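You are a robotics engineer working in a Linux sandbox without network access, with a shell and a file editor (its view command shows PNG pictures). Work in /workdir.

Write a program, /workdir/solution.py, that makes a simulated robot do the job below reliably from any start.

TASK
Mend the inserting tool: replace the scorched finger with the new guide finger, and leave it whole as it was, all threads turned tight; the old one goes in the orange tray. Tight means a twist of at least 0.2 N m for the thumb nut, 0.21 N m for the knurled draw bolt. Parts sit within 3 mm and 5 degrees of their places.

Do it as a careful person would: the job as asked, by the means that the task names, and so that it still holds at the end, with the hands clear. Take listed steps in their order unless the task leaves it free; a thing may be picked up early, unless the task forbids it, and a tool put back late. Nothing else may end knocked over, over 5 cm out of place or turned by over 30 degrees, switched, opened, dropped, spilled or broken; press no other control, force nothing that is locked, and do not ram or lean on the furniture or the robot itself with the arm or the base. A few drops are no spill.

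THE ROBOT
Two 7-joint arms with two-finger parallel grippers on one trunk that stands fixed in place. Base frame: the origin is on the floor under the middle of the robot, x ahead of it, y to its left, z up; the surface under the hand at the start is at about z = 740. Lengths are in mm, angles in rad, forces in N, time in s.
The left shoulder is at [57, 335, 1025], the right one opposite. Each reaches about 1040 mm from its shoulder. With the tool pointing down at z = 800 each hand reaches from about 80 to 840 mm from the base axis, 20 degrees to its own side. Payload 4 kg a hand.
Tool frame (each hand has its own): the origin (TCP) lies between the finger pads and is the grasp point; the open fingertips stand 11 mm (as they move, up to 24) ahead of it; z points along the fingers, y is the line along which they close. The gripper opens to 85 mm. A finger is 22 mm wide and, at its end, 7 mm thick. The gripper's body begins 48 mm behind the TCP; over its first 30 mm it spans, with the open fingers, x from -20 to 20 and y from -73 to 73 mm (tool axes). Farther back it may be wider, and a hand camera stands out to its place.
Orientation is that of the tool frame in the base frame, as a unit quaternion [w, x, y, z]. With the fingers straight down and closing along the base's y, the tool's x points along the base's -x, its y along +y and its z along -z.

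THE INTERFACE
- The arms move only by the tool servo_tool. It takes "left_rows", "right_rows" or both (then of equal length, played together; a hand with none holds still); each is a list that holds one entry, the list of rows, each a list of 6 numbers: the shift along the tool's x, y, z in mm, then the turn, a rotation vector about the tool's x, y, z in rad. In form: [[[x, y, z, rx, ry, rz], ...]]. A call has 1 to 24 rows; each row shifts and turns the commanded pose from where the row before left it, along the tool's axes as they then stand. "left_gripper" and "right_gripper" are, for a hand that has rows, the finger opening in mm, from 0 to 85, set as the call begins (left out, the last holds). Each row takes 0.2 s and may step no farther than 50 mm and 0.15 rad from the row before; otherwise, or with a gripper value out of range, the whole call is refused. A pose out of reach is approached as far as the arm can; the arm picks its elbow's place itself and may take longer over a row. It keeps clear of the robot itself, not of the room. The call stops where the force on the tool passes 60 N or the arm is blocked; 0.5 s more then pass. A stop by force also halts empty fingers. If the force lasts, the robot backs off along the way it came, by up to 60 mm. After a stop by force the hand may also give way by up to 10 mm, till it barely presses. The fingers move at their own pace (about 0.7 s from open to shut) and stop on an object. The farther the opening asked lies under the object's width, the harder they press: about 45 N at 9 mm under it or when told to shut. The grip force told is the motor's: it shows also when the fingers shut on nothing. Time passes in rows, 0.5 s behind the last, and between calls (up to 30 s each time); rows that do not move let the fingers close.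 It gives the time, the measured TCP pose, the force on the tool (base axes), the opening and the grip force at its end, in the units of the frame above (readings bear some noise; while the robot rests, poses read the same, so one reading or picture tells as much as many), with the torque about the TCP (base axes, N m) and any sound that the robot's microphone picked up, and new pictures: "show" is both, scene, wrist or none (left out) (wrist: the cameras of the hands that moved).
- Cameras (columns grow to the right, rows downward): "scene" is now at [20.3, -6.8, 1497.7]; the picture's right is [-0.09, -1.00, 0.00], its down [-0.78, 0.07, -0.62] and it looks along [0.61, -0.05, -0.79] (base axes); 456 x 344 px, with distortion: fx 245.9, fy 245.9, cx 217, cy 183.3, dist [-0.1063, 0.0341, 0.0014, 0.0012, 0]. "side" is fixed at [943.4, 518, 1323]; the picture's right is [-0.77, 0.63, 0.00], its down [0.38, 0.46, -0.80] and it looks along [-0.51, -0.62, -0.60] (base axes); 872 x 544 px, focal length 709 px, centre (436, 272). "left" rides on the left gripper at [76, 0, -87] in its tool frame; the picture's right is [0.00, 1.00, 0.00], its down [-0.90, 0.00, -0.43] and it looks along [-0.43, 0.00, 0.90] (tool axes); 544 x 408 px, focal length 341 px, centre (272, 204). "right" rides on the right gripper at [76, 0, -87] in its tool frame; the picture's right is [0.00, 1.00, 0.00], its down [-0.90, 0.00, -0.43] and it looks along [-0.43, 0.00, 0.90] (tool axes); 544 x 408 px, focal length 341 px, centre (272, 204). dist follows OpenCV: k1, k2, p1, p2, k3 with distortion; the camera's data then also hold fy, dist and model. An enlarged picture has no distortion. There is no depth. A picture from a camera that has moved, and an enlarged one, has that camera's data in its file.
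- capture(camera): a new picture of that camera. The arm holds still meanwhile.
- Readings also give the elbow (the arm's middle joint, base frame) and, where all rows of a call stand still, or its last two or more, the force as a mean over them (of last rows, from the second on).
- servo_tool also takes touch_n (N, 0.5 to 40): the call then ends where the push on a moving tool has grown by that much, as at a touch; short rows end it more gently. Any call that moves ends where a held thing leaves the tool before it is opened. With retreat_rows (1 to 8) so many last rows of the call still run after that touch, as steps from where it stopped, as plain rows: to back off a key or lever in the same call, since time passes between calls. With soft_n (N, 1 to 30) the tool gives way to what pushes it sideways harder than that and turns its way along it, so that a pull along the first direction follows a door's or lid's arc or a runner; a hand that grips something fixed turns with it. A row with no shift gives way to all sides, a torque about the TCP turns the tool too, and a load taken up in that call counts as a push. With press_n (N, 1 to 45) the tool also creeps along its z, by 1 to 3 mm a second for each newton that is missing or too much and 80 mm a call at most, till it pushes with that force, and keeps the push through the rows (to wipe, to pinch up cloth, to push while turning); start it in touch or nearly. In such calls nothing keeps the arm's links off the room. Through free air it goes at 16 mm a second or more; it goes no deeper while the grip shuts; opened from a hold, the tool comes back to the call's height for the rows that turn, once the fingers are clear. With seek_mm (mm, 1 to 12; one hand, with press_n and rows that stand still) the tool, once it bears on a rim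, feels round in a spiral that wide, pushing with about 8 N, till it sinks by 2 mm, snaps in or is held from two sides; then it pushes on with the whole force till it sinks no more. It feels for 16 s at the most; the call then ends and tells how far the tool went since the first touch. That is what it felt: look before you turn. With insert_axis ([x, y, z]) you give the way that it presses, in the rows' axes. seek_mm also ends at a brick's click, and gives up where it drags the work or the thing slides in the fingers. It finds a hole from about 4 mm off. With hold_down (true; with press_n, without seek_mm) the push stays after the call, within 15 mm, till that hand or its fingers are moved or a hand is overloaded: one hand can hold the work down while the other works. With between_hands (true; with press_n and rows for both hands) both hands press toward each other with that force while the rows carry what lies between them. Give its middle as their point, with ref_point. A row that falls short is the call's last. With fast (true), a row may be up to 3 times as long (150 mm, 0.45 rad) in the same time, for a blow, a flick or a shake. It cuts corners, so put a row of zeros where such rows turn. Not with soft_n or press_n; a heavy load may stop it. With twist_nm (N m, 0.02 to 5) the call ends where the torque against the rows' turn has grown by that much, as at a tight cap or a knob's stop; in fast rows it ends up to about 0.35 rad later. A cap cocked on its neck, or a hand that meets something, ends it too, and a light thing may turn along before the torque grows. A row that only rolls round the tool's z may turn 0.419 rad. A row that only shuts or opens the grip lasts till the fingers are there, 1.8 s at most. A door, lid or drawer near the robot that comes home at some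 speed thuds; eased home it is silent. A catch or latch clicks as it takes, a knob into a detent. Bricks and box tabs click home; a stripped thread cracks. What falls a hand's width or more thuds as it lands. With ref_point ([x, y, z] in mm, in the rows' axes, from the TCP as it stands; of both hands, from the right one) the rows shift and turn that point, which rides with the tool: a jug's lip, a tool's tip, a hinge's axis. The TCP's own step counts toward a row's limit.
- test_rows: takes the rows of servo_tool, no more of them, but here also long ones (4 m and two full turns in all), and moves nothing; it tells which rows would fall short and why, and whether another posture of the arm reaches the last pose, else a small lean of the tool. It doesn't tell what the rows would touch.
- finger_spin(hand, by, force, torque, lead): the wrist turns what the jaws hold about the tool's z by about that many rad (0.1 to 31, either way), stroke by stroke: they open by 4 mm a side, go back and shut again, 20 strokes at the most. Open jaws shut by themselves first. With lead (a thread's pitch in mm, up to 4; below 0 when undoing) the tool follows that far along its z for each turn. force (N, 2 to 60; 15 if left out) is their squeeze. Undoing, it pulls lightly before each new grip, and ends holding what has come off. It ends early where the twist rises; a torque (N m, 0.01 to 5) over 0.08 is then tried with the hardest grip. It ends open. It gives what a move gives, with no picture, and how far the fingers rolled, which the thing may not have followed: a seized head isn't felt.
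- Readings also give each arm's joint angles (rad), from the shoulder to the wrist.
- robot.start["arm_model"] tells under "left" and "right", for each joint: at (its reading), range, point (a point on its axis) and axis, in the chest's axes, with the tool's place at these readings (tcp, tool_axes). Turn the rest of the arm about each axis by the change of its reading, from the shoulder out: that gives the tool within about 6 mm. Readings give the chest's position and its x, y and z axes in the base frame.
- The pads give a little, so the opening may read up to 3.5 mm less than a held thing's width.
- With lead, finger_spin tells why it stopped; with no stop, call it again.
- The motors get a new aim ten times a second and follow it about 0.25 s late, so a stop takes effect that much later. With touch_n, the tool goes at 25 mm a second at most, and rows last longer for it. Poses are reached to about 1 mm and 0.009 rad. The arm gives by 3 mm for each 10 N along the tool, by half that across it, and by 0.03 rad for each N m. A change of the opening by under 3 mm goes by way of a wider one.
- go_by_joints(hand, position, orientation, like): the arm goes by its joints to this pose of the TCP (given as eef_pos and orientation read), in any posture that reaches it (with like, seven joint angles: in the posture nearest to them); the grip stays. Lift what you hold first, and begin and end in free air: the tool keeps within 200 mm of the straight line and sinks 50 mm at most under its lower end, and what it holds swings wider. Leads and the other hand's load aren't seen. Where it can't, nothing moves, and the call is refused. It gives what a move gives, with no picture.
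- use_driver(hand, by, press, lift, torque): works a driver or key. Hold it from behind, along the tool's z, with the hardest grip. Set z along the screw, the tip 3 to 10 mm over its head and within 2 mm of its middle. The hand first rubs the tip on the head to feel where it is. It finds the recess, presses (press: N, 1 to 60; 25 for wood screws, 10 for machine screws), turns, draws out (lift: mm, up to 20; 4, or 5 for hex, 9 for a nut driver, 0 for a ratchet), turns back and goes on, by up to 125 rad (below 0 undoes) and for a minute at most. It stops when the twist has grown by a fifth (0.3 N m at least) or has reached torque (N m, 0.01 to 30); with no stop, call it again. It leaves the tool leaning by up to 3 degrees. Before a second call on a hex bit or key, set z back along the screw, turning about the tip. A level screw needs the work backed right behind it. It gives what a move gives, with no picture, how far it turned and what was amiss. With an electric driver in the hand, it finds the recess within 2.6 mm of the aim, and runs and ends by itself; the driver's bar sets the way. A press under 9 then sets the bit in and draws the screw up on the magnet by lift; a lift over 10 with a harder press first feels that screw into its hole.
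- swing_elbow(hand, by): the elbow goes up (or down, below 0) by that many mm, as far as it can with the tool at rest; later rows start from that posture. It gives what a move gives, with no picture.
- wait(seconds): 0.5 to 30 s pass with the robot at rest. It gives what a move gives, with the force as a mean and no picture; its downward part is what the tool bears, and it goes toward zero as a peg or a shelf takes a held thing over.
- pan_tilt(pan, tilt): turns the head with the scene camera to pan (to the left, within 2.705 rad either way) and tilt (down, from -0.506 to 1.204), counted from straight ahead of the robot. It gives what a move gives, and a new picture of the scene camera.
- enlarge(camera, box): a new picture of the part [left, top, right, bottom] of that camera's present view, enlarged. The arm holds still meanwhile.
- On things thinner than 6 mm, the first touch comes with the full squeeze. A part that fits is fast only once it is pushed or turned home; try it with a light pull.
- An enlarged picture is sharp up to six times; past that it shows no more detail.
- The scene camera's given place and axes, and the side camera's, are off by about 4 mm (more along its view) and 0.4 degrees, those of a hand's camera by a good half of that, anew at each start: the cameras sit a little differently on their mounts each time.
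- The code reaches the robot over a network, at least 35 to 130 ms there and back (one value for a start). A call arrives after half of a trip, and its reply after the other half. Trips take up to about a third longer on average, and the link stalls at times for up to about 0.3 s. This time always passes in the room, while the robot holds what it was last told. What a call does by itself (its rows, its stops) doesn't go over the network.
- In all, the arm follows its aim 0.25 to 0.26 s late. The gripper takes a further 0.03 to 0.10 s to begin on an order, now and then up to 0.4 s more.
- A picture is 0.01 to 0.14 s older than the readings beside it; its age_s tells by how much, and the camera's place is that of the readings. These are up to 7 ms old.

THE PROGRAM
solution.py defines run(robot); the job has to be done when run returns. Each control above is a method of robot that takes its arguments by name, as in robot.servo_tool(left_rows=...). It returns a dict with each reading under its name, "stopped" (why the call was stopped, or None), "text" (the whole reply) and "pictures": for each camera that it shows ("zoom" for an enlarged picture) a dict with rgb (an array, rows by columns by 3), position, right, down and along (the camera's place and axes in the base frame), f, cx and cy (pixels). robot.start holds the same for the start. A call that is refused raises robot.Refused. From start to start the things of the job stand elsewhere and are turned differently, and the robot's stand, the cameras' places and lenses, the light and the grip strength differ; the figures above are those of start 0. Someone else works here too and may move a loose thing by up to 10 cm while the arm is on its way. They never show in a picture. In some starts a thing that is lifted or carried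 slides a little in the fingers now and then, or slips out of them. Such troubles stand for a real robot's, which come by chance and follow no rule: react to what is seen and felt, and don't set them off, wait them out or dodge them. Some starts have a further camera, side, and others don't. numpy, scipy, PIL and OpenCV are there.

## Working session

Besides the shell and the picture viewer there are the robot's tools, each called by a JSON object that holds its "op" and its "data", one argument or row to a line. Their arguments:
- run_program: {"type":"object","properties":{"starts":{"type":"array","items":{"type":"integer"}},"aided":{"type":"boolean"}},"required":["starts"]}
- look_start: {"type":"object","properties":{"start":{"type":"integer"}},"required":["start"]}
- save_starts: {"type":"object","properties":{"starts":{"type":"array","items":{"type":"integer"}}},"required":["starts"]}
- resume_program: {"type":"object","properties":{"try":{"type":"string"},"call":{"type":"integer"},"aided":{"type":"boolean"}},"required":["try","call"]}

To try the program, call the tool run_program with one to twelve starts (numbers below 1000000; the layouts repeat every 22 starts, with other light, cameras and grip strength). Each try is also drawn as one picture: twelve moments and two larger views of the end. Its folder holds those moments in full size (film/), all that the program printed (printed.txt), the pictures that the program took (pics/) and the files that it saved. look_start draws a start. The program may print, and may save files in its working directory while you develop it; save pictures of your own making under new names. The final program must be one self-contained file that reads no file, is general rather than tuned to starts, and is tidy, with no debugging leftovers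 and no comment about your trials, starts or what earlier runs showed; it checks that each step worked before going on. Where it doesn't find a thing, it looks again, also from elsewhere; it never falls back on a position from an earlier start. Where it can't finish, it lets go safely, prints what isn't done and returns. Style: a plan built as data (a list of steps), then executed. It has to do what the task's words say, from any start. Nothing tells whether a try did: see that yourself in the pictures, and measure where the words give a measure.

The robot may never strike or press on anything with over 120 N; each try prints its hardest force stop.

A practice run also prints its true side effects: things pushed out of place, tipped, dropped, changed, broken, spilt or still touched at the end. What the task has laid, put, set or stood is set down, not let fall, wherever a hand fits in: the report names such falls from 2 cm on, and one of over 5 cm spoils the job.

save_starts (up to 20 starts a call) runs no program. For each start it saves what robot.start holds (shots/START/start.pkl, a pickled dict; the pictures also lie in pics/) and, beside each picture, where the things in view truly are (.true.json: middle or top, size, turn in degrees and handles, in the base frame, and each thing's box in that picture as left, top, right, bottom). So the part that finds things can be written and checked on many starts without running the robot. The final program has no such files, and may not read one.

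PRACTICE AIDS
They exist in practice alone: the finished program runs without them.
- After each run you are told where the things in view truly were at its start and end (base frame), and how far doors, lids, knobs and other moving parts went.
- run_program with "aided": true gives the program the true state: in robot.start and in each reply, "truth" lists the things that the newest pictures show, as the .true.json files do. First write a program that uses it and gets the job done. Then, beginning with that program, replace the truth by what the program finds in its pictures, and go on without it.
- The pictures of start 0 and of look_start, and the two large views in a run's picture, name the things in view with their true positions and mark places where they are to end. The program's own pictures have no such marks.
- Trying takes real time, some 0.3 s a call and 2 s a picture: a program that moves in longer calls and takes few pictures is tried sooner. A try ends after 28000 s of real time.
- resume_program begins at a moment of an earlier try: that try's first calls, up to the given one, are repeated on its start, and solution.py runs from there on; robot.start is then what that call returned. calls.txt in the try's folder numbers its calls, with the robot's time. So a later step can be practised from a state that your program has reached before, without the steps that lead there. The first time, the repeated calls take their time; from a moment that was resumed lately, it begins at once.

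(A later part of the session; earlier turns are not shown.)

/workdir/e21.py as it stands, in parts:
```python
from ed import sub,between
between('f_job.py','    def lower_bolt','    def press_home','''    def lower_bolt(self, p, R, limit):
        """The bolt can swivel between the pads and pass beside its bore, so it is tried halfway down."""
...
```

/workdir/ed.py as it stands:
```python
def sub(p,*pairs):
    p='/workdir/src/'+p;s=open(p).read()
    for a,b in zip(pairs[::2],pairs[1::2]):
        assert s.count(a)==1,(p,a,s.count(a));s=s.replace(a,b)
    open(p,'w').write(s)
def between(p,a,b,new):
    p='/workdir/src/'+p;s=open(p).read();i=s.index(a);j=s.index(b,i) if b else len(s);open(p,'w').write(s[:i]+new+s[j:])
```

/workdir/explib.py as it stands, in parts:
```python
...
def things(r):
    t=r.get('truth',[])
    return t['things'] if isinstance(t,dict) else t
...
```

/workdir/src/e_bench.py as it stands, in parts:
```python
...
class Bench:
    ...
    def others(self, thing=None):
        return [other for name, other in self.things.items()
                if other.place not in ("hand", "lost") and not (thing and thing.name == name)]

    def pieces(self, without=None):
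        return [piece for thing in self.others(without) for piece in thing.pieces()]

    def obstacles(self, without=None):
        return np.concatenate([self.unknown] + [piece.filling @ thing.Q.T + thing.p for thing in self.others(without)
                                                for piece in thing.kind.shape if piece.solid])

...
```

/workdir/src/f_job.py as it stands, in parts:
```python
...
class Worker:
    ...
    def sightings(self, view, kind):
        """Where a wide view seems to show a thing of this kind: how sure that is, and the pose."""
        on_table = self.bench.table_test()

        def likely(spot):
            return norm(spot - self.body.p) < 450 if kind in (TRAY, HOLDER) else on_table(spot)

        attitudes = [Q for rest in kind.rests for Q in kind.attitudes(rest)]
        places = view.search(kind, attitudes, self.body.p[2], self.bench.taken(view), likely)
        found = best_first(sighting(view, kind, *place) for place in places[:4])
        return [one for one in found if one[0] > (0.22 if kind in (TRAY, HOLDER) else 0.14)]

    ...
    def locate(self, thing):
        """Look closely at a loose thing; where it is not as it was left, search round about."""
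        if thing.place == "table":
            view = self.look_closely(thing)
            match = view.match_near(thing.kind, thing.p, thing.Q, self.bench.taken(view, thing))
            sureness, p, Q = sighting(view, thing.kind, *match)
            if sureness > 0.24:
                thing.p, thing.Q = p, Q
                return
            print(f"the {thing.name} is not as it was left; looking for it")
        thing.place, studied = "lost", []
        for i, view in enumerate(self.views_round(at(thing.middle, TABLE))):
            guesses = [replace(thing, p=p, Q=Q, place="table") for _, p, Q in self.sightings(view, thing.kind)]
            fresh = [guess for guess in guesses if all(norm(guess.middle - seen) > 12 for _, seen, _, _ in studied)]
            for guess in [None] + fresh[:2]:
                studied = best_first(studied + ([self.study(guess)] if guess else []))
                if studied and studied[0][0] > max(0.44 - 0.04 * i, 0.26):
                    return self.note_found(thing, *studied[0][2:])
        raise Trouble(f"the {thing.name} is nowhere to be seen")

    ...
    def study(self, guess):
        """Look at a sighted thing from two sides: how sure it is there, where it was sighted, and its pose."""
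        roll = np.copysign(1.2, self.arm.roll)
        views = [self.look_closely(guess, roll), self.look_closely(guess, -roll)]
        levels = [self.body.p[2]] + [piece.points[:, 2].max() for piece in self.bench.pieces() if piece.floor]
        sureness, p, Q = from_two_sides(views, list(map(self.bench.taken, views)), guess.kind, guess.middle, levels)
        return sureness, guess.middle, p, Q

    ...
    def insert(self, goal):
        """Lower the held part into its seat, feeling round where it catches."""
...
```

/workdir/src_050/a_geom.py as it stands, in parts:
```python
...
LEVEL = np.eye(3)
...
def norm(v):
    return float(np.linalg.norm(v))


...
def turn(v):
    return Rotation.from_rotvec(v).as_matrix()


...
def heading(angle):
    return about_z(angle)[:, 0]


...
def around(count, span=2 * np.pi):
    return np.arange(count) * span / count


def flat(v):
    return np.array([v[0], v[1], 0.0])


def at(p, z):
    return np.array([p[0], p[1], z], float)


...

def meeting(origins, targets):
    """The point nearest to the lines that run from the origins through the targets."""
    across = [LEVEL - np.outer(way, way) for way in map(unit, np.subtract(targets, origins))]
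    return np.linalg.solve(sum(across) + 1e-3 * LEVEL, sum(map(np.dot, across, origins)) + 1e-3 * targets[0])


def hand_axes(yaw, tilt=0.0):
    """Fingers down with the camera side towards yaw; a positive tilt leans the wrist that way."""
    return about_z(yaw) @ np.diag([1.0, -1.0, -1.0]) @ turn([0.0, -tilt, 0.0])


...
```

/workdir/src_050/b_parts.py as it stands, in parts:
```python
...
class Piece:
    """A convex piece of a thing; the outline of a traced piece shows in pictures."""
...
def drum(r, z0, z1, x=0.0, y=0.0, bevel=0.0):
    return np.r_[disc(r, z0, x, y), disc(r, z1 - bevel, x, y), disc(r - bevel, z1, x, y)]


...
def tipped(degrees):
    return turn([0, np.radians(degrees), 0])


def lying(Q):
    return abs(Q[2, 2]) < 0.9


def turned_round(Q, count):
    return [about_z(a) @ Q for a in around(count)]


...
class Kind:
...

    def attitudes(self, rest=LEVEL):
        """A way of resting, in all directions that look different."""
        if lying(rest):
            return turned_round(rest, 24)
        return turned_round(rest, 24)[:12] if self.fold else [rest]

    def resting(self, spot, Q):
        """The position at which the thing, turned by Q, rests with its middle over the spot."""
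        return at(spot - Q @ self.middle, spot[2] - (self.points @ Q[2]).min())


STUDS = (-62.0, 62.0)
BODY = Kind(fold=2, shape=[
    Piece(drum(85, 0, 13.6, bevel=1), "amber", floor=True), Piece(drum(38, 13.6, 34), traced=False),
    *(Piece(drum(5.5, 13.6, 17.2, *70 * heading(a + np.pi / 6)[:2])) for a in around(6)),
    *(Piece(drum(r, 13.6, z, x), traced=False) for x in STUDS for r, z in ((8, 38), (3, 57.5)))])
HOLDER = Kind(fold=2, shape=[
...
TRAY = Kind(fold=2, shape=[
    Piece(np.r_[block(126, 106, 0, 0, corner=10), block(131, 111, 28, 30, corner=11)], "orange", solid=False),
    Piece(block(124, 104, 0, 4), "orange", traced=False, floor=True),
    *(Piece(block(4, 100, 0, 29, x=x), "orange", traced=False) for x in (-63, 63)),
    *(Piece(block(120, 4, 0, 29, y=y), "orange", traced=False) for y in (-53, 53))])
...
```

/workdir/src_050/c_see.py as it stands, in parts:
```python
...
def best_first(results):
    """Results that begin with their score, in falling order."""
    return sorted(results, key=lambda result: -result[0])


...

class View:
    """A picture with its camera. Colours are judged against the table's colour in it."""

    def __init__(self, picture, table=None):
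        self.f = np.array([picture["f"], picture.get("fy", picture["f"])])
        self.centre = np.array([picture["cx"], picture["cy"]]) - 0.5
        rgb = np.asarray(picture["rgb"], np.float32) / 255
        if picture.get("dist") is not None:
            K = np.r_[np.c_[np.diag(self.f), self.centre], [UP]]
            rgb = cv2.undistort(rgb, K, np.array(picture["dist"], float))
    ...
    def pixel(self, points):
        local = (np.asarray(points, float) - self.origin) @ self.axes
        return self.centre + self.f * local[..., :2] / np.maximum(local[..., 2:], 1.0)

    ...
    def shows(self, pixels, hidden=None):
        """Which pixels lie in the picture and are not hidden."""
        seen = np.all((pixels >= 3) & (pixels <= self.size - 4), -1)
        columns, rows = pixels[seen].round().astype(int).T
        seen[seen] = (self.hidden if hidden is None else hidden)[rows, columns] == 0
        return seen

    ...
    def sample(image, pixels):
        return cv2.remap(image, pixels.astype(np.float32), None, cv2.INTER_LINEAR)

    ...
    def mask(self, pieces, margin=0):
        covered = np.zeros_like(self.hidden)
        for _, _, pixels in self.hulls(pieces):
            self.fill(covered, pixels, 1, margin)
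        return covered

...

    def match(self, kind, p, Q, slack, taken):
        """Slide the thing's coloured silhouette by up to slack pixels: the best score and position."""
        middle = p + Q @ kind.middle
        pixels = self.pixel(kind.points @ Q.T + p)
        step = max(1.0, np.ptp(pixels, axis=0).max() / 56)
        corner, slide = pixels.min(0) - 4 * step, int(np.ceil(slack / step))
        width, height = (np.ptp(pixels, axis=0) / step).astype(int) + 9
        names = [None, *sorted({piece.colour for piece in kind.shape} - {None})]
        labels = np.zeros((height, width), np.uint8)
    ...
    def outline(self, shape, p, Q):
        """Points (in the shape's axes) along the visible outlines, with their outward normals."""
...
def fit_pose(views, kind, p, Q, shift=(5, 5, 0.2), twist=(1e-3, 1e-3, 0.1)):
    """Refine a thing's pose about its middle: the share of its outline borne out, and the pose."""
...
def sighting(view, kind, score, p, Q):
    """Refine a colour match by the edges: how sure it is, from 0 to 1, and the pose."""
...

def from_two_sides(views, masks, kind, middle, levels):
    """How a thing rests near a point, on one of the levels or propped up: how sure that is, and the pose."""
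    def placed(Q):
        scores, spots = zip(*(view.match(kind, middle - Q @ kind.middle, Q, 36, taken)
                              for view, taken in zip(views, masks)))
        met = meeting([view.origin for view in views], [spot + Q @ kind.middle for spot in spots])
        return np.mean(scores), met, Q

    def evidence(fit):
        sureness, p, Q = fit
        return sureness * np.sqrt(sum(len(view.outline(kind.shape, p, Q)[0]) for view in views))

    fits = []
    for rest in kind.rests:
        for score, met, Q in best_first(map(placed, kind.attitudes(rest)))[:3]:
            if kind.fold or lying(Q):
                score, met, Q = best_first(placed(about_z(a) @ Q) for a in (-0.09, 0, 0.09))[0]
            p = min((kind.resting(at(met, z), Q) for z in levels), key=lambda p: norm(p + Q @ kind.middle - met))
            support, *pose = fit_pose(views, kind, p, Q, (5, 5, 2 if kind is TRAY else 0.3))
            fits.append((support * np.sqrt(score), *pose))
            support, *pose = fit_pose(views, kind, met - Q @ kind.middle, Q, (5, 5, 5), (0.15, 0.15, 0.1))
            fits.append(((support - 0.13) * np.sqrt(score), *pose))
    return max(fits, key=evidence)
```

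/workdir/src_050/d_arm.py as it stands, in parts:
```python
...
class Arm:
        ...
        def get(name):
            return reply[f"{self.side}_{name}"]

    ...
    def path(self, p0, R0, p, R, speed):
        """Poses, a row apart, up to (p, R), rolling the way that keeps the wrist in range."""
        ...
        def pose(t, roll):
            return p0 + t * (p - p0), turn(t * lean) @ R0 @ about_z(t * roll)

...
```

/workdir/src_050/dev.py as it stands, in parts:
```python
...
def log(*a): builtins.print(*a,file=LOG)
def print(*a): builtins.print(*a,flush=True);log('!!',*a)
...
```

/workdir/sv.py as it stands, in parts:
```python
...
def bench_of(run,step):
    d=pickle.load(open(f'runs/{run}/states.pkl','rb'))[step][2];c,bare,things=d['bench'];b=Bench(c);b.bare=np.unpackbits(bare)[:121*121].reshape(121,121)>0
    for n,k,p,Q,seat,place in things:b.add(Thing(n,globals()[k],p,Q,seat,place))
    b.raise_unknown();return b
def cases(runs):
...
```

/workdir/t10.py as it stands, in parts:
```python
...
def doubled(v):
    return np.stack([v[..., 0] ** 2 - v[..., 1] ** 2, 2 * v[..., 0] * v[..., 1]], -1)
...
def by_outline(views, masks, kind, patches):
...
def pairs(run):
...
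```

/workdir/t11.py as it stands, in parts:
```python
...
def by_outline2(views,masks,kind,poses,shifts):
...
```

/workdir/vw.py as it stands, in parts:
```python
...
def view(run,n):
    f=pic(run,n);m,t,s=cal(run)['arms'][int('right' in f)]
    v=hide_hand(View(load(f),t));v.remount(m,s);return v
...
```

```bash
cd /workdir; cat > t12.py <<'EOF'
from t11 import *
def one(c):
    run,step,call,name,tp,ta=c
    if run=='050_start68':tp=np.array([389,657,790.])
    if run=='051_start70' and name=='second nut':tp=np.array([643,87,762.])
    if tp is None:return None
    b=bench_of(run,step);th=b.things[name];th.place='lost';v=view(run,call);kind=th.kind;t=time.time();body=b.things["tool's body"]
    if not v.shows(v.pixel(body.p[None]))[0]:return
    masks=[v.mask([pc for pc in b.pieces() if pc.solid and not pc.floor],margin=2)]
    s=np.arange(-22,23,2.);shifts=np.array(list(itertools.product(s,s,(13.6,))))
    poses=[(kind.resting(body.p+70*heading(a),Q),Q) for a in around(12) for r in kind.rests for Q in kind.attitudes(r)]
    T=by_outline2([v],masks,kind,poses,shifts);out=[]
    for s,p,Q in T[:3]:
        su,p2,Q2=fit_pose([v],kind,p,Q)
        out.append(f"{s:.1f}/{su:.2f}@{norm(flat(p2+Q2@kind.middle-tp)):.0f}t{np.degrees(np.arccos(np.clip(Q2[2,2],-1,1))):.0f}")
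    return f"{run[:3]}_{run[-2:]} {call} {name[:10]:10} r {norm(flat(tp-body.p)):.0f} t{ta and ta[1]} vis {int(v.shows(v.pixel(tp[None]))[0])} h {v.origin[2]-740:.0f} | "+'  '.join(out)+f' {time.time()-t:.0f}s'
if __name__=='__main__':
    from multiprocessing import Pool
    C=cases(sorted(os.path.basename(r) for g in sys.argv[1:] for r in glob.glob('runs/'+g+'_*')))
    C=list({c[:3]:c for c in C}.values())
    with Pool(2) as P:
        for r in P.imap(one,C):
            if r:print(r,flush=True)
EOF
OMP_NUM_THREADS=1 timeout 560 python3 t12.py 050 051
```

```text
050_66 73 draw bolt  r 192 t82 vis 1 h 281 | 2.8/0.19@169t83  2.5/0.21@184t82  2.4/0.12@139t83 0s
050_66 79 draw bolt  r 192 t82 vis 1 h 381 | 2.3/0.14@183t82  2.3/0.16@164t83  2.3/0.19@144t83 0s
050_66 81 draw bolt  r 192 t82 vis 1 h 281 | 2.6/0.12@150t83  2.4/0.19@164t82  2.2/0.14@126t83 0s
050_66 83 draw bolt  r 192 t82 vis 1 h 381 | 2.6/0.12@108t82  2.6/0.28@112t83  2.5/0.14@119t82 0s
050_66 167 first nut  r 150 t180 vis 1 h 281 | 2.0/0.31@86t90  1.8/0.29@162t90  1.8/0.15@86t180 0s
050_66 173 first nut  r 150 t180 vis 1 h 379 | 1.7/0.26@102t90  1.7/0.18@94t90  1.6/0.29@124t90 0s
050_66 183 first nut  r 150 t180 vis 1 h 281 | 1.9/0.20@168t90  1.8/0.14@81t180  1.7/0.14@100t90 0s
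050_66 277 scorched f r 105 t93 vis 1 h 279 | 3.8/0.47@29t90  3.6/0.38@26t90  3.0/0.40@14t90 1s
050_66 292 scorched f r 105 t93 vis 1 h 282 | 3.8/0.36@30t90  3.7/0.41@37t90  2.9/0.38@40t93 1s
050_66 307 scorched f r 108 t93 vis 1 h 282 | 3.6/0.27@32t90  3.5/0.27@36t90  3.0/0.33@34t93 1s
050_66 320 scorched f r 108 t93 vis 1 h 280 | 3.5/0.25@33t90  3.1/0.27@34t90  2.8/0.26@25t90 1s
050_66 332 scorched f r 108 t93 vis 1 h 280 | 3.5/0.27@32t90  3.4/0.29@34t90  2.7/0.25@25t90 1s
050_66 477 first nut  r 160 t180 vis 1 h 282 | 1.5/0.24@86t90  1.4/0.24@191t90  1.4/0.22@192t90 0s
050_67 81 guide cap  r 90 t23 vis 1 h 278 | 4.4/0.63@1t0  4.2/0.43@1t180  2.1/0.28@52t90 0s
050_67 290 new finger r 20 t0 vis 1 h 278 | 2.4/0.15@76t90  2.4/0.13@79t90  2.4/0.13@86t90 1s
050_68 97 stripper   r 65 tNone vis 1 h 275 | 1.9/0.48@2t0  1.8/0.21@149t98  1.7/0.18@106t98 0s
050_68 99 stripper   r 65 tNone vis 1 h 376 | 1.8/0.24@4t0  1.3/0.17@65t98  1.3/0.14@67t98 0s
050_68 101 stripper   r 65 tNone vis 1 h 275 | 1.9/0.46@2t0  1.6/0.14@129t98  1.5/0.15@140t98 0s
050_68 103 stripper   r 65 tNone vis 1 h 376 | 3.0/0.72@1t0  1.8/0.29@23t98  1.5/0.34@20t98 0s
050_68 105 stripper   r 65 tNone vis 1 h 377 | 3.1/0.77@2t0  1.6/0.40@1t98  1.6/0.28@35t98 0s
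050_68 124 stripper   r 65 tNone vis 0 h 376 | 2.4/0.76@21t98  2.4/0.85@21t98  2.4/0.75@1t0 0s
050_68 126 stripper   r 65 tNone vis 0 h 375 | 2.0/0.79@22t98  2.0/0.47@21t98  1.7/0.74@23t98 0s
050_69 87 guide cap  r 135 t90 vis 1 h 286 | 2.4/0.32@84t90  2.4/0.32@174t90  2.4/0.36@181t90 0s
050_69 105 stripper   r 116 t0 vis 1 h 286 | 1.6/0.27@111t98  1.6/0.18@31t98  1.6/0.14@98t98 0s
050_69 255 scorched f r 48 t93 vis 1 h 284 | 2.4/0.14@77t90  2.4/0.11@75t90  2.3/0.07@64t90 1s
050_71 153 first nut  r 114 t0 vis 1 h 275 | 1.5/0.28@58t90  1.4/0.10@135t90  1.4/0.23@68t90 0s
050_71 290 new finger r 159 t93 vis 1 h 276 | 2.9/0.27@84t90  2.9/0.31@82t90  2.8/0.14@136t90 1s
051_66 107 stripper   r 126 t0 vis 1 h 281 | 2.3/0.29@163t98  2.2/0.25@156t98  2.2/0.20@160t98 0s
051_66 171 first nut  r 96 t90 vis 1 h 281 | 1.7/0.38@10t90  1.6/0.30@10t90  1.5/0.33@8t90 0s
051_66 182 first nut  r 96 t90 vis 1 h 281 | 1.6/0.27@2t180  1.5/0.19@177t90  1.4/0.22@171t90 0s
051_66 192 first nut  r 96 t90 vis 1 h 381 | 1.4/0.23@6t180  1.4/0.21@183t90  1.3/0.29@26t90 0s
051_66 199 first nut  r 96 t90 vis 1 h 280 | 1.5/0.27@2t180  1.4/0.17@178t90  1.4/0.24@4t90 0s
051_66 211 first nut  r 96 t90 vis 1 h 281 | 1.7/0.33@2t180  1.4/0.16@172t90  1.4/0.19@177t90 0s
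051_66 223 first nut  r 96 t90 vis 1 h 280 | 1.8/0.39@7t90  1.7/0.35@8t180  1.5/0.32@4t90 0s
051_66 235 first nut  r 96 t90 vis 1 h 282 | 1.8/0.31@2t180  1.5/0.17@177t90  1.4/0.21@172t90 0s
051_66 245 first nut  r 96 t90 vis 1 h 382 | 1.5/0.34@5t180  1.4/0.25@183t90  1.3/0.31@25t90 0s
051_66 251 first nut  r 96 t90 vis 1 h 279 | 1.4/0.22@114t90  1.4/0.39@8t90  1.3/0.28@17t90 0s
051_66 260 first nut  r 96 t90 vis 1 h 282 | 1.9/0.48@4t90  1.6/0.29@2t180  1.4/0.28@157t90 0s
051_66 270 first nut  r 96 t90 vis 1 h 383 | 1.5/0.21@6t180  1.4/0.42@181t90  1.4/0.17@183t90 0s
051_66 282 first nut  r 96 t90 vis 1 h 280 | 1.7/0.33@7t180  1.4/0.22@6t90  1.4/0.24@177t90 0s
051_66 292 first nut  r 96 t90 vis 1 h 379 | 1.4/0.21@183t90  1.3/0.27@7t180  1.3/0.43@5t90 0s
051_66 302 first nut  r 96 t90 vis 1 h 281 | 1.5/0.30@3t0  1.5/0.22@120t90  1.4/0.27@7t180 0s
051_67 101 stripper   r 137 t99 vis 1 h 279 | 1.6/0.18@61t98  1.5/0.16@75t98  1.5/0.17@80t98 0s
051_67 103 stripper   r 137 t99 vis 1 h 379 | 1.4/0.16@223t98  1.4/0.18@217t98  1.3/0.12@66t98 0s
051_67 105 stripper   r 137 t99 vis 1 h 278 | 1.6/0.12@83t98  1.5/0.18@88t98  1.5/0.13@81t98 0s
051_67 107 stripper   r 137 t99 vis 1 h 380 | 1.7/0.24@126t98  1.7/0.26@220t98  1.6/0.32@214t98 0s
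051_67 170 first nut  r 65 t0 vis 1 h 280 | 2.8/0.98@1t0  2.7/0.93@1t0  2.3/0.62@0t180 0s
051_67 176 first nut  r 65 t0 vis 1 h 379 | 2.5/0.94@0t0  2.3/0.67@0t180  2.1/0.94@0t0 0s
051_67 186 first nut  r 65 t0 vis 1 h 279 | 3.0/0.86@1t0  2.9/0.95@1t0  2.6/0.60@1t180 0s
051_67 192 first nut  r 65 t0 vis 1 h 381 | 1.6/0.51@0t0  1.5/0.60@0t0  1.5/0.35@42t90 0s
051_67 202 first nut  r 65 t0 vis 1 h 377 | 2.5/0.72@1t0  2.2/0.75@0t0  2.0/0.47@1t180 0s
051_67 204 first nut  r 65 t0 vis 1 h 378 | 2.0/0.55@1t0  1.7/0.58@1t0  1.5/0.38@4t180 0s
051_67 229 first nut  r 65 t0 vis 0 h 381 | 1.7/0.47@146t90  1.7/0.16@122t90  1.6/0.24@121t90 0s
051_67 235 first nut  r 65 t0 vis 1 h 380 | 1.6/0.36@0t180  1.5/0.27@138t90  1.4/0.37@147t90 0s
051_68 96 stripper   r 60 t0 vis 1 h 275 | 1.8/0.51@2t0  1.8/0.18@144t98  1.6/0.17@128t98 0s
051_68 98 stripper   r 60 t0 vis 1 h 375 | 1.7/0.40@2t0  1.3/0.17@62t98  1.3/0.23@31t98 0s
051_68 104 stripper   r 60 t0 vis 1 h 277 | 1.8/0.49@2t0  1.4/0.15@125t98  1.4/0.15@137t98 0s
051_68 110 stripper   r 60 t0 vis 1 h 378 | 2.9/0.77@2t0  2.0/0.38@23t98  1.7/0.37@27t98 0s
051_68 112 stripper   r 60 t0 vis 1 h 373 | 2.6/0.56@3t0  1.7/0.34@32t98  1.7/0.27@27t98 0s
051_68 119 stripper   r 60 t0 vis 1 h 375 | 2.7/0.73@2t0  1.7/0.41@23t98  1.7/0.77@2t0 0s
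051_68 126 stripper   r 60 t0 vis 0 h 376 | 1.8/0.74@1t0  1.8/0.67@21t98  1.7/0.56@22t98 0s
051_68 132 stripper   r 60 t0 vis 0 h 376 | 1.6/0.20@28t98  1.6/0.17@148t98  1.5/0.30@21t98 0s
051_68 134 stripper   r 60 t0 vis 0 h 369 | 1.9/0.41@33t98  1.9/0.18@51t98  1.8/0.20@135t98 0s
051_69 104 stripper   r 66 t0 vis 1 h 286 | 2.5/0.16@132t98  2.2/0.36@110t98  2.0/0.37@118t98 0s
051_69 106 stripper   r 66 t0 vis 1 h 385 | 1.9/0.32@120t98  1.9/0.30@113t98  1.7/0.21@128t98 0s
051_69 108 stripper   r 66 t0 vis 1 h 286 | 2.4/0.37@111t98  2.4/0.45@118t98  2.0/0.31@131t98 0s
051_69 110 stripper   r 66 t0 vis 1 h 386 | 1.6/0.21@59t98  1.6/0.18@51t0  1.5/0.22@62t98 0s
051_69 112 stripper   r 66 t0 vis 0 h 384 | 1.7/0.23@127t98  1.6/0.11@71t98  1.6/0.23@113t98 0s
051_69 122 stripper   r 66 t0 vis 1 h 387 | 2.4/0.45@116t98  2.1/0.32@25t0  2.1/0.35@122t98 0s
051_69 138 stripper   r 66 t0 vis 0 h 384 | 1.8/0.18@49t98  1.6/0.25@38t98  1.5/0.14@66t98 0s
051_70 98 stripper   r 193 t99 vis 1 h 282 | 1.6/0.18@132t98  1.6/0.13@137t0  1.6/0.13@155t98 0s
051_70 161 first nut  r 62 t0 vis 1 h 284 | 1.6/0.13@117t90  1.5/0.29@88t90  1.5/0.33@88t90 0s
051_70 171 first nut  r 62 t0 vis 1 h 383 | 1.5/0.31@63t90  1.5/0.21@126t90  1.5/0.26@67t90 0s
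051_70 228 second nut r 70 t0 vis 1 h 283 | 3.9/0.89@16t0  3.3/0.59@16t180  1.3/0.33@19t90 0s
051_70 234 second nut r 70 t0 vis 1 h 382 | 3.2/0.94@17t0  2.8/0.58@17t180  1.4/0.22@17t90 0s
051_70 244 second nut r 70 t0 vis 1 h 284 | 3.9/0.95@17t0  3.3/0.59@16t180  1.5/0.33@19t90 0s
051_70 264 second nut r 70 t0 vis 1 h 381 | 3.0/0.60@17t0  2.5/0.56@17t90  2.5/0.54@17t90 0s
051_70 274 second nut r 70 t0 vis 1 h 384 | 2.7/0.57@17t0  2.1/0.57@17t90  2.1/0.27@19t180 0s
051_70 296 second nut r 70 t0 vis 0 h 362 | 1.7/0.20@81t90  1.6/0.31@161t90  1.6/0.34@83t90 0s
051_71 98 stripper   r 87 t112 vis 1 h 278 | 2.0/0.24@7t98  1.9/0.25@7t98  1.9/0.15@32t98 0s
051_71 104 stripper   r 87 t112 vis 1 h 375 | 2.0/0.58@6t98  1.9/0.65@2t98  1.8/0.19@29t98 0s
051_71 110 stripper   r 87 t112 vis 1 h 276 | 1.9/0.19@43t98  1.9/0.20@22t98  1.9/0.15@32t98 0s
051_71 112 stripper   r 87 t112 vis 1 h 374 | 2.5/0.34@5t98  2.1/0.50@2t98  2.1/0.28@30t98 0s
051_71 114 stripper   r 87 t112 vis 1 h 373 | 2.0/0.52@3t98  1.9/0.26@33t98  1.7/0.32@4t98 0s
051_71 124 stripper   r 87 t112 vis 1 h 377 | 2.2/0.43@9t98  2.1/0.39@8t98  1.9/0.25@10t98 0s
051_71 134 stripper   r 87 t112 vis 1 h 375 | 1.8/0.37@6t98  1.6/0.10@172t98  1.5/0.18@163t98 0s
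051_72 95 stripper   r 78 t0 vis 1 h 278 | 2.6/0.29@2t0  2.1/0.15@94t98  2.0/0.23@112t98 0s
051_72 97 stripper   r 78 t0 vis 1 h 379 | 2.6/0.61@1t0  2.0/0.36@81t98  1.9/0.18@97t98 0s
051_72 104 stripper   r 78 t0 vis 1 h 279 | 2.7/0.52@1t0  2.0/0.14@60t98  1.9/0.26@79t98 0s
051_72 106 stripper   r 78 t0 vis 1 h 377 | 2.8/0.65@1t0  1.9/0.42@32t98  1.9/0.39@32t98 0s
051_72 190 first nut  r 209 t180 vis 0 h 278 | 1.7/0.10@163t90  1.6/0.16@161t90  1.6/0.08@161t90 0s
051_72 192 first nut  r 209 t180 vis 1 h 378 | 1.7/0.28@197t90  1.7/0.25@196t90  1.6/0.20@197t90 0s
051_72 254 second nut r 94 t138 vis 1 h 277 | 2.4/0.71@3t0  2.1/0.58@2t180  1.7/0.27@141t90 0s
051_72 260 second nut r 94 t138 vis 1 h 378 | 2.3/0.78@3t0  1.8/0.62@2t180  1.6/0.33@2t90 0s
051_72 266 second nut r 94 t138 vis 1 h 278 | 2.6/0.64@3t0  1.9/0.59@2t180  1.7/0.46@5t90 0s
051_72 272 second nut r 94 t138 vis 1 h 377 | 2.1/0.55@3t180  2.1/0.59@7t0  2.0/0.43@7t90 0s
051_72 302 clamp ring r 38 t46 vis 1 h 279 | 1.3/0.08@66t0  1.3/0.15@15t0  1.3/0.13@46t0 0s
051_72 304 clamp ring r 38 t46 vis 1 h 378 | 1.4/0.12@49t0  1.3/0.13@49t0  1.3/0.14@67t0 0s
051_72 306 clamp ring r 38 t46 vis 1 h 278 | 1.5/0.11@26t0  1.4/0.15@15t0  1.4/0.15@27t0 1s
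051_72 308 clamp ring r 38 t46 vis 1 h 378 | 1.2/0.11@124t0  1.0/0.14@44t0  1.0/0.11@42t0 0s
051_72 310 clamp ring r 38 t46 vis 1 h 378 | 1.6/0.33@21t0  1.4/0.23@34t0  1.4/0.20@31t0 0s
051_72 312 clamp ring r 38 t46 vis 1 h 377 | 1.7/0.09@53t0  1.6/0.16@67t0  1.6/0.11@54t0 0s
051_72 314 clamp ring r 38 t46 vis 0 h 377 | 1.2/0.11@106t0  1.2/0.19@105t0  1.1/0.08@103t0 0s
051_73 99 stripper   r 62 t0 vis 1 h 276 | 1.7/0.44@4t0  1.4/0.12@46t98  1.4/0.26@125t98 0s
051_73 101 stripper   r 62 t0 vis 1 h 377 | 1.4/0.46@6t0  1.4/0.17@63t98  1.3/0.17@50t98 0s
051_73 103 stripper   r 62 t0 vis 1 h 277 | 1.8/0.18@141t98  1.7/0.50@4t0  1.5/0.15@63t98 0s
051_73 105 stripper   r 62 t0 vis 1 h 379 | 1.9/0.74@1t0  1.5/0.37@89t98  1.4/0.16@55t0 0s
051_73 182 first nut  r 73 t0 vis 1 h 278 | 3.2/0.96@2t0  2.7/0.61@1t180  1.5/0.33@70t90 0s
051_73 188 first nut  r 73 t0 vis 1 h 375 | 2.8/0.97@2t0  2.4/0.65@2t180  1.4/0.58@2t180 0s
051_73 198 first nut  r 73 t0 vis 1 h 280 | 3.1/0.93@2t0  2.7/0.57@2t180  1.8/0.25@60t90 0s
051_73 204 first nut  r 73 t0 vis 1 h 380 | 1.9/0.64@2t0  1.6/0.48@5t90  1.6/0.55@5t90 0s
051_73 214 first nut  r 73 t0 vis 1 h 365 | 2.8/0.78@1t0  2.2/0.56@0t180  1.6/0.40@3t90 0s
051_73 216 first nut  r 73 t0 vis 1 h 376 | 1.7/0.61@2t0  1.5/0.58@3t90  1.5/0.36@5t180 0s
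051_73 230 first nut  r 73 t0 vis 0 h 378 | 1.8/0.21@136t90  1.7/0.18@134t180  1.7/0.29@150t90 0s
051_73 240 first nut  r 73 t0 vis 0 h 379 | 1.5/0.18@109t90  1.5/0.30@147t90  1.4/0.24@112t90 0s
051_74 96 stripper   r 81 t0 vis 1 h 277 | 2.5/0.29@1t0  1.8/0.17@148t98  1.7/0.26@31t98 0s
051_74 98 stripper   r 81 t0 vis 1 h 376 | 2.8/0.40@1t0  1.4/0.09@135t98  1.3/0.26@161t98 0s
051_74 171 first nut  r 94 t27 vis 1 h 275 | 1.5/0.16@78t90  1.4/0.26@76t90  1.4/0.16@149t90 0s
051_74 181 first nut  r 94 t27 vis 1 h 376 | 1.7/0.29@96t90  1.7/0.26@94t90  1.6/0.18@102t90 0s
051_74 183 first nut  r 94 t27 vis 1 h 276 | 1.4/0.33@34t90  1.3/0.23@78t90  1.3/0.33@44t90 0s
051_74 189 first nut  r 94 t27 vis 1 h 377 | 1.7/0.40@4t90  1.6/0.50@5t90  1.5/0.66@5t90 0s
051_74 277 second nut r 256 t0 vis 1 h 280 | 1.6/0.11@224t180  1.6/0.10@223t180  1.5/0.12@223t0 0s
051_74 299 clamp ring r 194 t0 vis 1 h 280 | 1.5/0.11@144t0  1.4/0.13@133t0  1.4/0.12@132t0 0s
051_75 104 stripper   r 109 t112 vis 1 h 280 | 1.8/0.25@31t98  1.5/0.24@35t98  1.5/0.27@172t98 0s
051_75 180 first nut  r 245 t180 vis 1 h 279 | 1.5/0.28@284t90  1.4/0.26@230t90  1.4/0.22@254t90 0s
051_75 242 second nut r 245 t180 vis 0 h 283 | 1.7/0.12@286t180  1.5/0.12@196t90  1.5/0.08@263t180 0s
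051_75 248 second nut r 245 t180 vis 0 h 374 | 1.3/0.35@225t90  1.3/0.21@319t90  1.2/0.32@323t90 0s
051_75 258 second nut r 245 t180 vis 0 h 279 | 1.6/0.22@196t90  1.6/0.14@200t90  1.5/0.18@200t90 0s
051_75 260 second nut r 245 t180 vis 0 h 379 | 1.3/0.19@228t90  1.2/0.27@201t90  1.2/0.30@192t90 0s
051_75 262 second nut r 245 t180 vis 0 h 376 | 1.5/0.28@324t90  1.2/0.30@325t90  1.2/0.28@182t90 0s
051_75 270 second nut r 245 t180 vis 1 h 381 | 1.4/0.30@303t90  1.3/0.21@237t90  1.3/0.29@161t90 0s
051_75 272 second nut r 245 t180 vis 1 h 377 | 1.6/0.45@165t90  1.5/0.37@175t90  1.5/0.32@163t90 0s
```

```bash
cd /workdir; cat > /tmp/e1.py <<'EOF'
import sys;sys.path.insert(0,'/workdir')
from ed import *
between('c_see.py','def from_two_sides',None,'''def by_outline(views, known, kind, poses, reach, lifts):
    """Slide a thing's outline over the edges that are not of known pieces: scores and poses, the best first.

    From each pose the thing is shifted up to reach across the table and raised by each of the lifts."""
    steps = np.arange(-reach, reach + 1, 2.0)
    shifts = np.array(list(itertools.product(steps, steps, lifts)))
    grains, tries = [view.grain(known) for view in views], []
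    for p, Q in poses:
        votes = [np.zeros((len(shifts), 1))]
        for view, grain in zip(views, grains):
            points, normals = (every[::2] for every in view.outline(kind.shape, p, Q))
            if len(points):
                pixels = view.pixel(points @ Q.T + p + shifts[:, None])
                votes.append(np.sum(view.sample(grain, pixels) * doubled(normals), 2))
        votes = np.concatenate(votes, 1)
        scores = votes.sum(1) / np.sqrt(votes.shape[1])
        tries.append((scores.max(), p + shifts[scores.argmax()], Q))
    return best_first(tries)


def from_two_sides(views, known, kind, spot, lifts):
    """How a thing rests near a spot of the table, on a floor or propped up: how sure that is, and the pose."""
    def likeliest(attitudes, lifts):
        return by_outline(views, known, kind, [(kind.resting(spot, Q), Q) for Q in attitudes], 12, lifts)[:3]

    def evidence(fit):
        sureness, p, Q = fit
        return sureness * np.sqrt(sum(len(view.outline(kind.shape, p, Q)[0]) for view in views))

    fits = []
    for rest in kind.rests:
        for _, p, Q in likeliest(kind.attitudes(rest, 72), lifts):
            fits.append(fit_pose(views, kind, p, Q, (5, 5, 2 if kind is TRAY else 0.3)))
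        for _, p, Q in likeliest(kind.propped(rest), (0, 4, 9)):
            support, p, Q = fit_pose(views, kind, p, Q, (3, 3, 3), (0.1, 0.1, 0.1))
            fits.append((support - 0.13, p, Q))
    return max(fits, key=evidence)


''')
sub('c_see.py','''class View:
''','''def doubled(directions):
    """Directions in a picture with their angles doubled, so that opposite ones agree."""
    x, y = np.moveaxis(directions, -1, 0)
    return np.stack([x * x - y * y, 2 * x * y], -1)


class View:
''','''    def match(self, kind''','''    def grain(self, known):
        """For each pixel that is not on a known piece, the doubled direction of a colour edge there."""
        slopes = np.stack([cv2.Sobel(self.lab, -1, *way, scale=1 / 8) for way in ((1, 0), (0, 1))], -1)
        grain = doubled(slopes).sum(2)
        grain[(self.mask(known, margin=2) | self.hidden) > 0] = 0
        return cv2.GaussianBlur(grain / (np.linalg.norm(grain, axis=2, keepdims=True) + 4), (0, 0), 1)

    def match(self, kind''')
between('b_parts.py','    def attitudes','    def resting','''    def attitudes(self, rest=LEVEL, count=24):
        """A way of resting, in all directions that look different."""
        if lying(rest):
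            return turned_round(rest, count)
        return turned_round(rest, count)[:count // 2] if self.fold else [rest]

    def propped(self, rest):
        """Attitudes near a way of resting, with one side propped up."""
        if lying(rest):
            return [Q for degrees in (-14, 14) for Q in turned_round(tipped(degrees) @ rest, 48)]
        return [turn(0.33 * heading(a)) @ Q for Q in self.attitudes(rest, 48) for a in around(8)]

''')
between('a_geom.py','def meeting','def hand_axes','')
sub('e_bench.py','''    def obstacles(''','''    def solids(self):
        """The pieces that hide what lies on the table and the floors."""
        return [piece for piece in self.pieces() if piece.solid and not piece.floor]

    def floor_heights(self, spot):
        """The heights over the table at which a part can lie near a spot."""
        near = [thing for thing in self.others() if norm(flat(thing.p - spot)) < 95]
        return [0.0] + [piece.points[:, 2].max() for thing in near for piece in thing.kind.shape if piece.floor]

    def obstacles(''')
sub('f_job.py','''        levels = [self.body.p[2]] + [piece.points[:, 2].max() for piece in self.bench.pieces() if piece.floor]
        sureness, p, Q = from_two_sides(views, list(map(self.bench.taken, views)), guess.kind, guess.middle, levels)
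''','''        spot = at(guess.middle, self.body.p[2])
        sureness, p, Q = from_two_sides(views, self.bench.solids(), guess.kind, spot, self.bench.floor_heights(spot))
''','''        found = best_first(sighting(view, kind, *place) for place in places[:4])
''','''        if kind.grips:      # on the flange a part may not show by its colour
            poses = [(kind.resting(self.body.p + 70 * heading(a), Q), Q) for a in around(12) for Q in attitudes]
            _, p, Q = by_outline([view], self.bench.solids(), kind, poses, 22, [FLANGE])[0]
            places.insert(0, (0.5, p, Q))
        found = best_first(sighting(view, kind, *place) for place in places[:5])
''','max(0.44 - 0.04 * i, 0.26)','max(0.54 - 0.04 * i, 0.38)')
sub('b_parts.py','STUDS = (-62.0, 62.0)\n','STUDS, FLANGE = (-62.0, 62.0), 13.6\n','''drum(85, 0, 13.6, bevel=1), "amber", floor=True), Piece(drum(38, 13.6, 34)''','''drum(85, 0, FLANGE, bevel=1), "amber", floor=True), Piece(drum(38, FLANGE, 34)''','drum(5.5, 13.6,','drum(5.5, FLANGE,','drum(r, 13.6, z','drum(r, FLANGE, z')
EOF
python3 /tmp/e1.py; cat vlib.py | head -20
cat > t6.py <<'EOF'
"""offline test of the two-view study"""
from sv import *
from t10 import pairs
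def one(c):
    run,step,name,mid,caps,old,tp,ta=c
    if run=='050_start68':tp,ta=np.array([389,657,790.]),(0,0)
    if run=='051_start70' and name=='second nut':tp=np.array([646,87,762.])
    if run=='050_start67' and name=='new finger':tp,ta=np.array([621,-108,743.]),(0,90)
    b=bench_of(run,step);th=b.things.get(name)
    if th is None:return
    th.place='lost';V=[view(run,k) for k in caps];spot=at(mid,b.things["tool's body"].p[2]);t=time.time()
    s,p,Q=from_two_sides(V,b.solids(),th.kind,spot,b.floor_heights(spot))
    e=None if tp is None else p+Q@th.kind.middle-tp
    return f"{'T' if tp is not None and norm(flat(mid-tp))<16 else 'F' if tp is not None else 'U'} {run[:3]}_{run[-2:]} {caps[0]} {name[:10]:10} old {old} new {s:.2f} err {e if e is None else e.round()} tilt {np.degrees(np.arccos(np.clip(Q[2,2],-1,1))):.0f} true {ta and ta[1]} {time.time()-t:.0f}s"
if __name__=='__main__':
    from multiprocessing import Pool
    C=[c for g in sys.argv[1:] for r in sorted(glob.glob('runs/'+g+'_*')) if os.path.exists(r+'/log.txt') for c in pairs(os.path.basename(r))]
    with Pool(2) as P:
        for r in P.imap(one,C):
            if r:print(r,flush=True)
EOF
OMP_NUM_THREADS=1 timeout 560 python3 t6.py '03[456]' 050 051 > /tmp/t6.txt; grep "^T" /tmp/t6.txt; grep -c "^[FU]" /tmp/t6.txt;  grep "^[FU]" /tmp/t6.txt | awk '{for(i=1;i<=NF;i++)if($i=="new"&&$(i+1)+0>0.3)print}'
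```

```text
import json,glob,sys,os,time
for _f in('a_geom','b_parts','c_see'):exec(open(f'/workdir/src/{_f}.py').read())
from mont import mont
np.set_printoptions(precision=2,suppress=True,linewidth=200)
def load(f):
    d=json.load(open(f[:-4]+'.json'));d['rgb']=cv2.imread(f)[:,:,::-1].copy()
    for k in('position','right','down','along'):d[k]=np.array(d[k])
    return d
def hide_hand(v,opening=85):
    o,A=v.given;cam=np.array([[0,1,0],[-.902,0,-.431],[-.431,0,.902]]).T;R=A@cam.T;p=o-R@[76,0,-87]
    P=[Piece(block(*2*(b[3:5]+b[6]),-b[5]-b[6],b[5]+b[6])+b[:3]).moved(p,R) for b in hand_boxes(opening)[:8]]
    v.hidden=v.mask(P,3);return v
def draw(v,items,scale=2,crop=None):
    im=cv2.resize((v.rgb[:,:,::-1]*255*np.where(v.hidden,0.6,1)[...,None]+v.hidden[...,None]*np.array([60,0,0])).clip(0,255).astype(np.uint8),None,fx=scale,fy=scale,interpolation=cv2.INTER_CUBIC)
    allp=[]
    for shape,p,Q in items:
        pts,n=v.outline(shape,p,Q);px=(v.pixel(pts@Q.T+p)+0.5)*scale-0.5;allp.append(px)
        for q in px: cv2.circle(im,(int(round(q[0])),int(round(q[1]))),1 if scale>2 else 0,(0,255,0),-1)
    if crop and len(np.concatenate(allp)):
        c=np.concatenate(allp);c=((c.min(0)+c.max(0))/2).astype(int)
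T 034_67 88 guide cap  old 0.68 new 0.77 err [ 0. -0. -1.] tilt 24 true 24 1s
T 034_67 235 second nut old 0.55 new 0.52 err [ 1.  0. -0.] tilt 180 true 180 1s
T 034_68 101 stripper   old 0.56 new 0.58 err [-2. -0.  0.] tilt 98 true 99 1s
T 034_69 91 guide cap  old 0.59 new 0.70 err [ 1.  1. -1.] tilt 180 true 180 1s
T 034_69 111 stripper   old 0.53 new 0.59 err [ 1.  1. -2.] tilt 0 true 0 1s
T 034_69 271 scorched f old 0.55 new 0.58 err [-0.  1. -1.] tilt 93 true 93 1s
T 034_69 285 scorched f old 0.54 new 0.47 err [-1.  0. -2.] tilt 90 true 93 1s
T 034_69 301 scorched f old 0.51 new 0.52 err [-0.  1. -1.] tilt 93 true 93 1s
T 034_69 315 scorched f old 0.51 new 0.55 err [-1.  1. -1.] tilt 93 true 93 1s
T 034_69 331 scorched f old 0.54 new 0.54 err [-0.  1. -1.] tilt 93 true 93 1s
T 034_69 347 scorched f old 0.49 new 0.50 err [-1.  1. -1.] tilt 93 true 93 1s
T 034_69 361 scorched f old 0.52 new 0.51 err [-1.  1. -1.] tilt 93 true 93 1s
T 034_69 375 scorched f old 0.42 new 0.53 err [-1.  1. -1.] tilt 93 true 93 1s
T 034_71 155 first nut  old 0.56 new 0.60 err [1. 0. 0.] tilt 0 true 0 1s
T 034_71 251 scorched f old 0.52 new 0.58 err [ 1. -1.  0.] tilt 90 true 90 1s
T 034_71 270 scorched f old 0.45 new 0.49 err [ 1. -0.  0.] tilt 90 true 90 1s
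T 034_71 307 new finger old 0.57 new 0.65 err [ 1. -0. -0.] tilt 93 true 93 1s
T 034_71 325 new finger old 0.60 new 0.74 err [ 1.  1. -0.] tilt 93 true 93 1s
T 034_71 344 new finger old 0.53 new 0.47 err [1. 0. 0.] tilt 90 true 90 1s
T 034_71 363 new finger old 0.51 new 0.44 err [ 1.  0. -0.] tilt 90 true 90 1s
T 034_71 656 guide cap  old 0.62 new 0.72 err [ 1.  0. -1.] tilt 180 true 180 1s
T 034_71 794 guide cap  old 0.60 new 0.68 err [ 0. -0. -1.] tilt 180 true 180 1s
T 035_72 233 scorched f old 0.55 new 0.72 err [-1.  1. -0.] tilt 90 true 90 1s
T 035_73 248 scorched f old 0.61 new 0.80 err [-1. -1.  0.] tilt 90 true 90 1s
T 035_74 254 scorched f old 0.51 new 0.70 err [ 1. -2. -1.] tilt 90 true 90 1s
T 035_75 247 scorched f old 0.67 new 0.85 err [ 1. -1. -1.] tilt 93 true 93 1s
T 035_76 262 scorched f old 0.70 new 0.81 err [ 0.  1. -1.] tilt 90 true 90 1s
T 035_77 246 scorched f old 0.70 new 0.84 err [ 1.  0. -0.] tilt 93 true 93 1s
T 035_78 234 scorched f old 0.69 new 0.79 err [-1.  0.  0.] tilt 90 true 90 1s
T 035_78 348 first nut  old 0.52 new 0.69 err [-0.  1. -1.] tilt 0 true 0 1s
T 035_79 229 scorched f old 0.76 new 0.85 err [ 1. -0. -1.] tilt 93 true 93 1s
T 035_79 267 clamp ring old 0.65 new 0.72 err [ 0. -0. -1.] tilt 0 true 0 2s
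T 036_80 241 scorched f old 0.69 new 0.82 err [ 0. -1.  1.] tilt 90 true 90 1s
T 036_81 276 scorched f old 0.58 new 0.75 err [-1.  0. -0.] tilt 90 true 90 1s
T 036_82 247 scorched f old 0.64 new 0.82 err [ 0.  0. -1.] tilt 93 true 93 1s
T 036_83 245 scorched f old 0.58 new 0.80 err [-0.  1.  1.] tilt 90 true 90 1s
T 036_83 298 second nut old 0.54 new 0.61 err [0. 1. 1.] tilt 0 true 0 1s
T 036_83 317 second nut old 0.57 new 0.65 err [-1.  1.  1.] tilt 0 true 0 1s
T 036_84 243 scorched f old 0.64 new 0.83 err [ 1. -1. -0.] tilt 90 true 90 1s
T 036_85 234 scorched f old 0.57 new 0.58 err [ 0.  1. -2.] tilt 93 true 92 1s
T 036_86 238 scorched f old 0.52 new 0.59 err [ 1. -0.  1.] tilt 86 true 93 1s
T 036_87 237 scorched f old 0.54 new 0.72 err [ 1. -0. -1.] tilt 90 true 90 1s
T 036_88 251 scorched f old 0.50 new 0.72 err [ 1.  0. -1.] tilt 90 true 90 1s
T 036_88 294 clamp ring old 0.69 new 0.73 err [ 1.  0. -1.] tilt 0 true 0 2s
T 036_89 231 scorched f old 0.57 new 0.74 err [-1. -0. -1.] tilt 90 true 90 1s
T 036_90 236 scorched f old 0.63 new 0.79 err [-1.  0. -1.] tilt 93 true 93 1s
T 036_91 253 scorched f old 0.64 new 0.76 err [-0.  1. -1.] tilt 93 true 93 1s
T 050_66 75 draw bolt  old 0.36 new 0.52 err [-1.  1. -2.] tilt 82 true 82 1s
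T 050_66 185 first nut  old 0.51 new 0.59 err [ 0.  0. -1.] tilt 180 true 180 1s
T 050_66 279 scorched f old 0.59 new 0.69 err [ 0.  1. -1.] tilt 93 true 93 1s
T 050_66 294 scorched f old 0.53 new 0.66 err [ 0.  1. -1.] tilt 93 true 93 1s
T 050_66 309 scorched f old 0.58 new 0.68 err [0. 1. 4.] tilt 100 true 93 1s
T 050_66 322 scorched f old 0.58 new 0.65 err [1. 1. 3.] tilt 84 true 93 1s
T 050_66 334 scorched f old 0.56 new 0.66 err [1. 1. 3.] tilt 85 true 93 1s
T 050_66 358 scorched f old 0.53 new 0.67 err [-0.  0. -1.] tilt 93 true 93 1s
T 050_66 479 first nut  old 0.56 new 0.61 err [-0.  1. -0.] tilt 180 true 180 1s
T 050_67 83 guide cap  old 0.66 new 0.75 err [ 0. -1. -2.] tilt 23 true 23 1s
T 050_67 228 second nut old 0.52 new 0.52 err [-1. -1. -2.] tilt 90 true 90 1s
T 050_67 270 scorched f old 0.55 new 0.73 err [-0. -0. -1.] tilt 90 true 90 1s
T 050_67 292 new finger old 0.42 new 0.47 err [ 0.  0. -1.] tilt 90 true 90 1s
T 050_68 119 stripper   old 0.11 new 0.68 err [-1. -1. -1.] tilt 0 true 0 1s
T 050_69 89 guide cap  old 0.70 new 0.74 err [ 0.  1. -1.] tilt 90 true 90 1s
T 050_69 107 stripper   old 0.51 new 0.65 err [ 0.  0. -1.] tilt 0 true 0 1s
T 050_69 257 scorched f old 0.47 new 0.59 err [ 0.  1. -0.] tilt 93 true 93 1s
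T 050_71 155 first nut  old 0.60 new 0.64 err [1. 0. 0.] tilt 0 true 0 1s
T 050_71 249 scorched f old 0.52 new 0.72 err [0. 0. 0.] tilt 90 true 90 1s
T 050_71 271 scorched f old 0.60 new 0.71 err [ 1. -0.  0.] tilt 90 true 90 1s
T 050_71 292 new finger old 0.56 new 0.61 err [1. 0. 0.] tilt 93 true 93 1s
T 051_66 109 stripper   old 0.57 new 0.62 err [ 0.  1. -1.] tilt 0 true 0 1s
T 051_66 173 first nut  old 0.45 new 0.55 err [ 0.  2. -2.] tilt 90 true 90 1s
T 051_66 184 first nut  old 0.40 new 0.53 err [ 0.  1. -2.] tilt 90 true 90 1s
T 051_66 201 first nut  old 0.45 new 0.56 err [ 0.  1. -2.] tilt 90 true 90 1s
T 051_66 213 first nut  old 0.46 new 0.56 err [-0.  1. -2.] tilt 90 true 90 1s
T 051_66 225 first nut  old 0.48 new 0.56 err [ 0.  1. -1.] tilt 90 true 90 1s
T 051_66 237 first nut  old 0.40 new 0.54 err [ 0.  2. -2.] tilt 90 true 90 1s
T 051_66 272 first nut  old 0.42 new 0.52 err [ 0.  2. -2.] tilt 90 true 90 1s
T 051_66 284 first nut  old 0.40 new 0.59 err [-0.  1. -2.] tilt 90 true 90 1s
T 051_67 109 stripper   old 0.50 new 0.64 err [-0. -1. -2.] tilt 98 true 99 1s
T 051_67 182 first nut  old 0.08 new 0.63 err [ 0. -0. -1.] tilt 0 true 0 1s
T 051_67 237 first nut  old 0.09 new 0.64 err [-0. -1. -1.] tilt 0 true 0 1s
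T 051_68 100 stripper   old 0.10 new 0.68 err [-2.  0. -1.] tilt 0 true 0 1s
T 051_68 144 stripper   old 0.16 new 0.61 err [-1. -0. -1.] tilt 0 true 0 1s
T 051_69 114 stripper   old 0.11 new 0.22 err [-11.  -7. -91.] tilt 98 true 0 1s
T 051_70 256 second nut old 0.13 new 0.68 err [ -9. -15.  -1.] tilt 0 true 0 1s
T 051_71 100 stripper   old 0.23 new 0.56 err [ 0. -1. -1.] tilt 114 true 112 1s
T 051_72 108 stripper   old 0.46 new 0.63 err [-0.  1. -2.] tilt 0 true 0 1s
T 051_72 194 first nut  old 0.53 new 0.53 err [-0.  1. -0.] tilt 180 true 180 1s
T 051_72 256 second nut old 0.35 new 0.40 err [-1. -2. -7.] tilt 0 true 138 1s
T 051_73 107 stripper   old 0.48 new 0.62 err [-0. -0. -1.] tilt 0 true 0 1s
T 051_74 100 stripper   old 0.51 new 0.61 err [ 1. -1. -3.] tilt 0 true 0 1s
T 051_74 191 first nut  old 0.39 new 0.50 err [ 1. -2. -2.] tilt 27 true 27 1s
T 051_74 279 second nut old 0.63 new 0.60 err [ 1. -2. -2.] tilt 0 true 0 1s
T 051_74 301 clamp ring old 0.65 new 0.71 err [ 2. -2. -2.] tilt 0 true 0 2s
T 051_75 106 stripper   old 0.50 new 0.63 err [-0. -1. -1.] tilt 114 true 112 1s
T 051_75 182 first nut  old 0.47 new 0.44 err [ 0. -1.  4.] tilt 180 true 180 1s
91
U 034_66 84 draw bolt  old 0.05 new 0.31 err None tilt 83 true None 1s
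U 034_66 94 draw bolt  old 0.02 new 0.35 err None tilt 83 true None 1s
F 034_67 292 new finger old 0.41 new 0.41 err [ 74. -55.  -1.] tilt 90 true 93 1s
U 034_68 204 first nut  old 0.13 new 0.53 err None tilt 90 true None 1s
U 034_70 77 draw bolt  old 0.06 new 0.40 err None tilt 83 true None 1s
F 050_67 296 new finger old 0.49 new 0.59 err [ 42. 228.  -0.] tilt 93 true 90 1s
U 050_70 82 draw bolt  old 0.07 new 0.47 err None tilt 83 true None 1s
F 051_66 188 first nut  old 0.09 new 0.35 err [167.  26.  -2.] tilt 90 true 90 1s
F 051_67 222 first nut  old 0.16 new 0.35 err [195. -63. -11.] tilt 90 true 0 1s
F 051_68 114 stripper   old 0.18 new 0.37 err [258. 166. -37.] tilt 98 true 0 1s
F 051_69 132 stripper   old 0.14 new 0.31 err [129. -31. -69.] tilt 0 true 0 1s
F 051_70 100 stripper   old 0.64 new 0.76 err [-18.   0.  -1.] tilt 98 true 99 1s
F 051_70 163 first nut  old 0.44 new 0.54 err [-211.  -23.  -48.] tilt 90 true 0 1s
F 051_70 230 second nut old 0.22 new 0.65 err [ -9. -16.  -1.] tilt 0 true 0 1s
F 051_70 266 second nut old 0.11 new 0.61 err [ -9. -15.  -1.] tilt 0 true 0 1s
F 051_70 270 second nut old 0.12 new 0.33 err [292.  61. -11.] tilt 90 true 0 1s
F 051_73 236 first nut  old 0.20 new 0.32 err [102.  92. -11.] tilt 90 true 0 1s
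```

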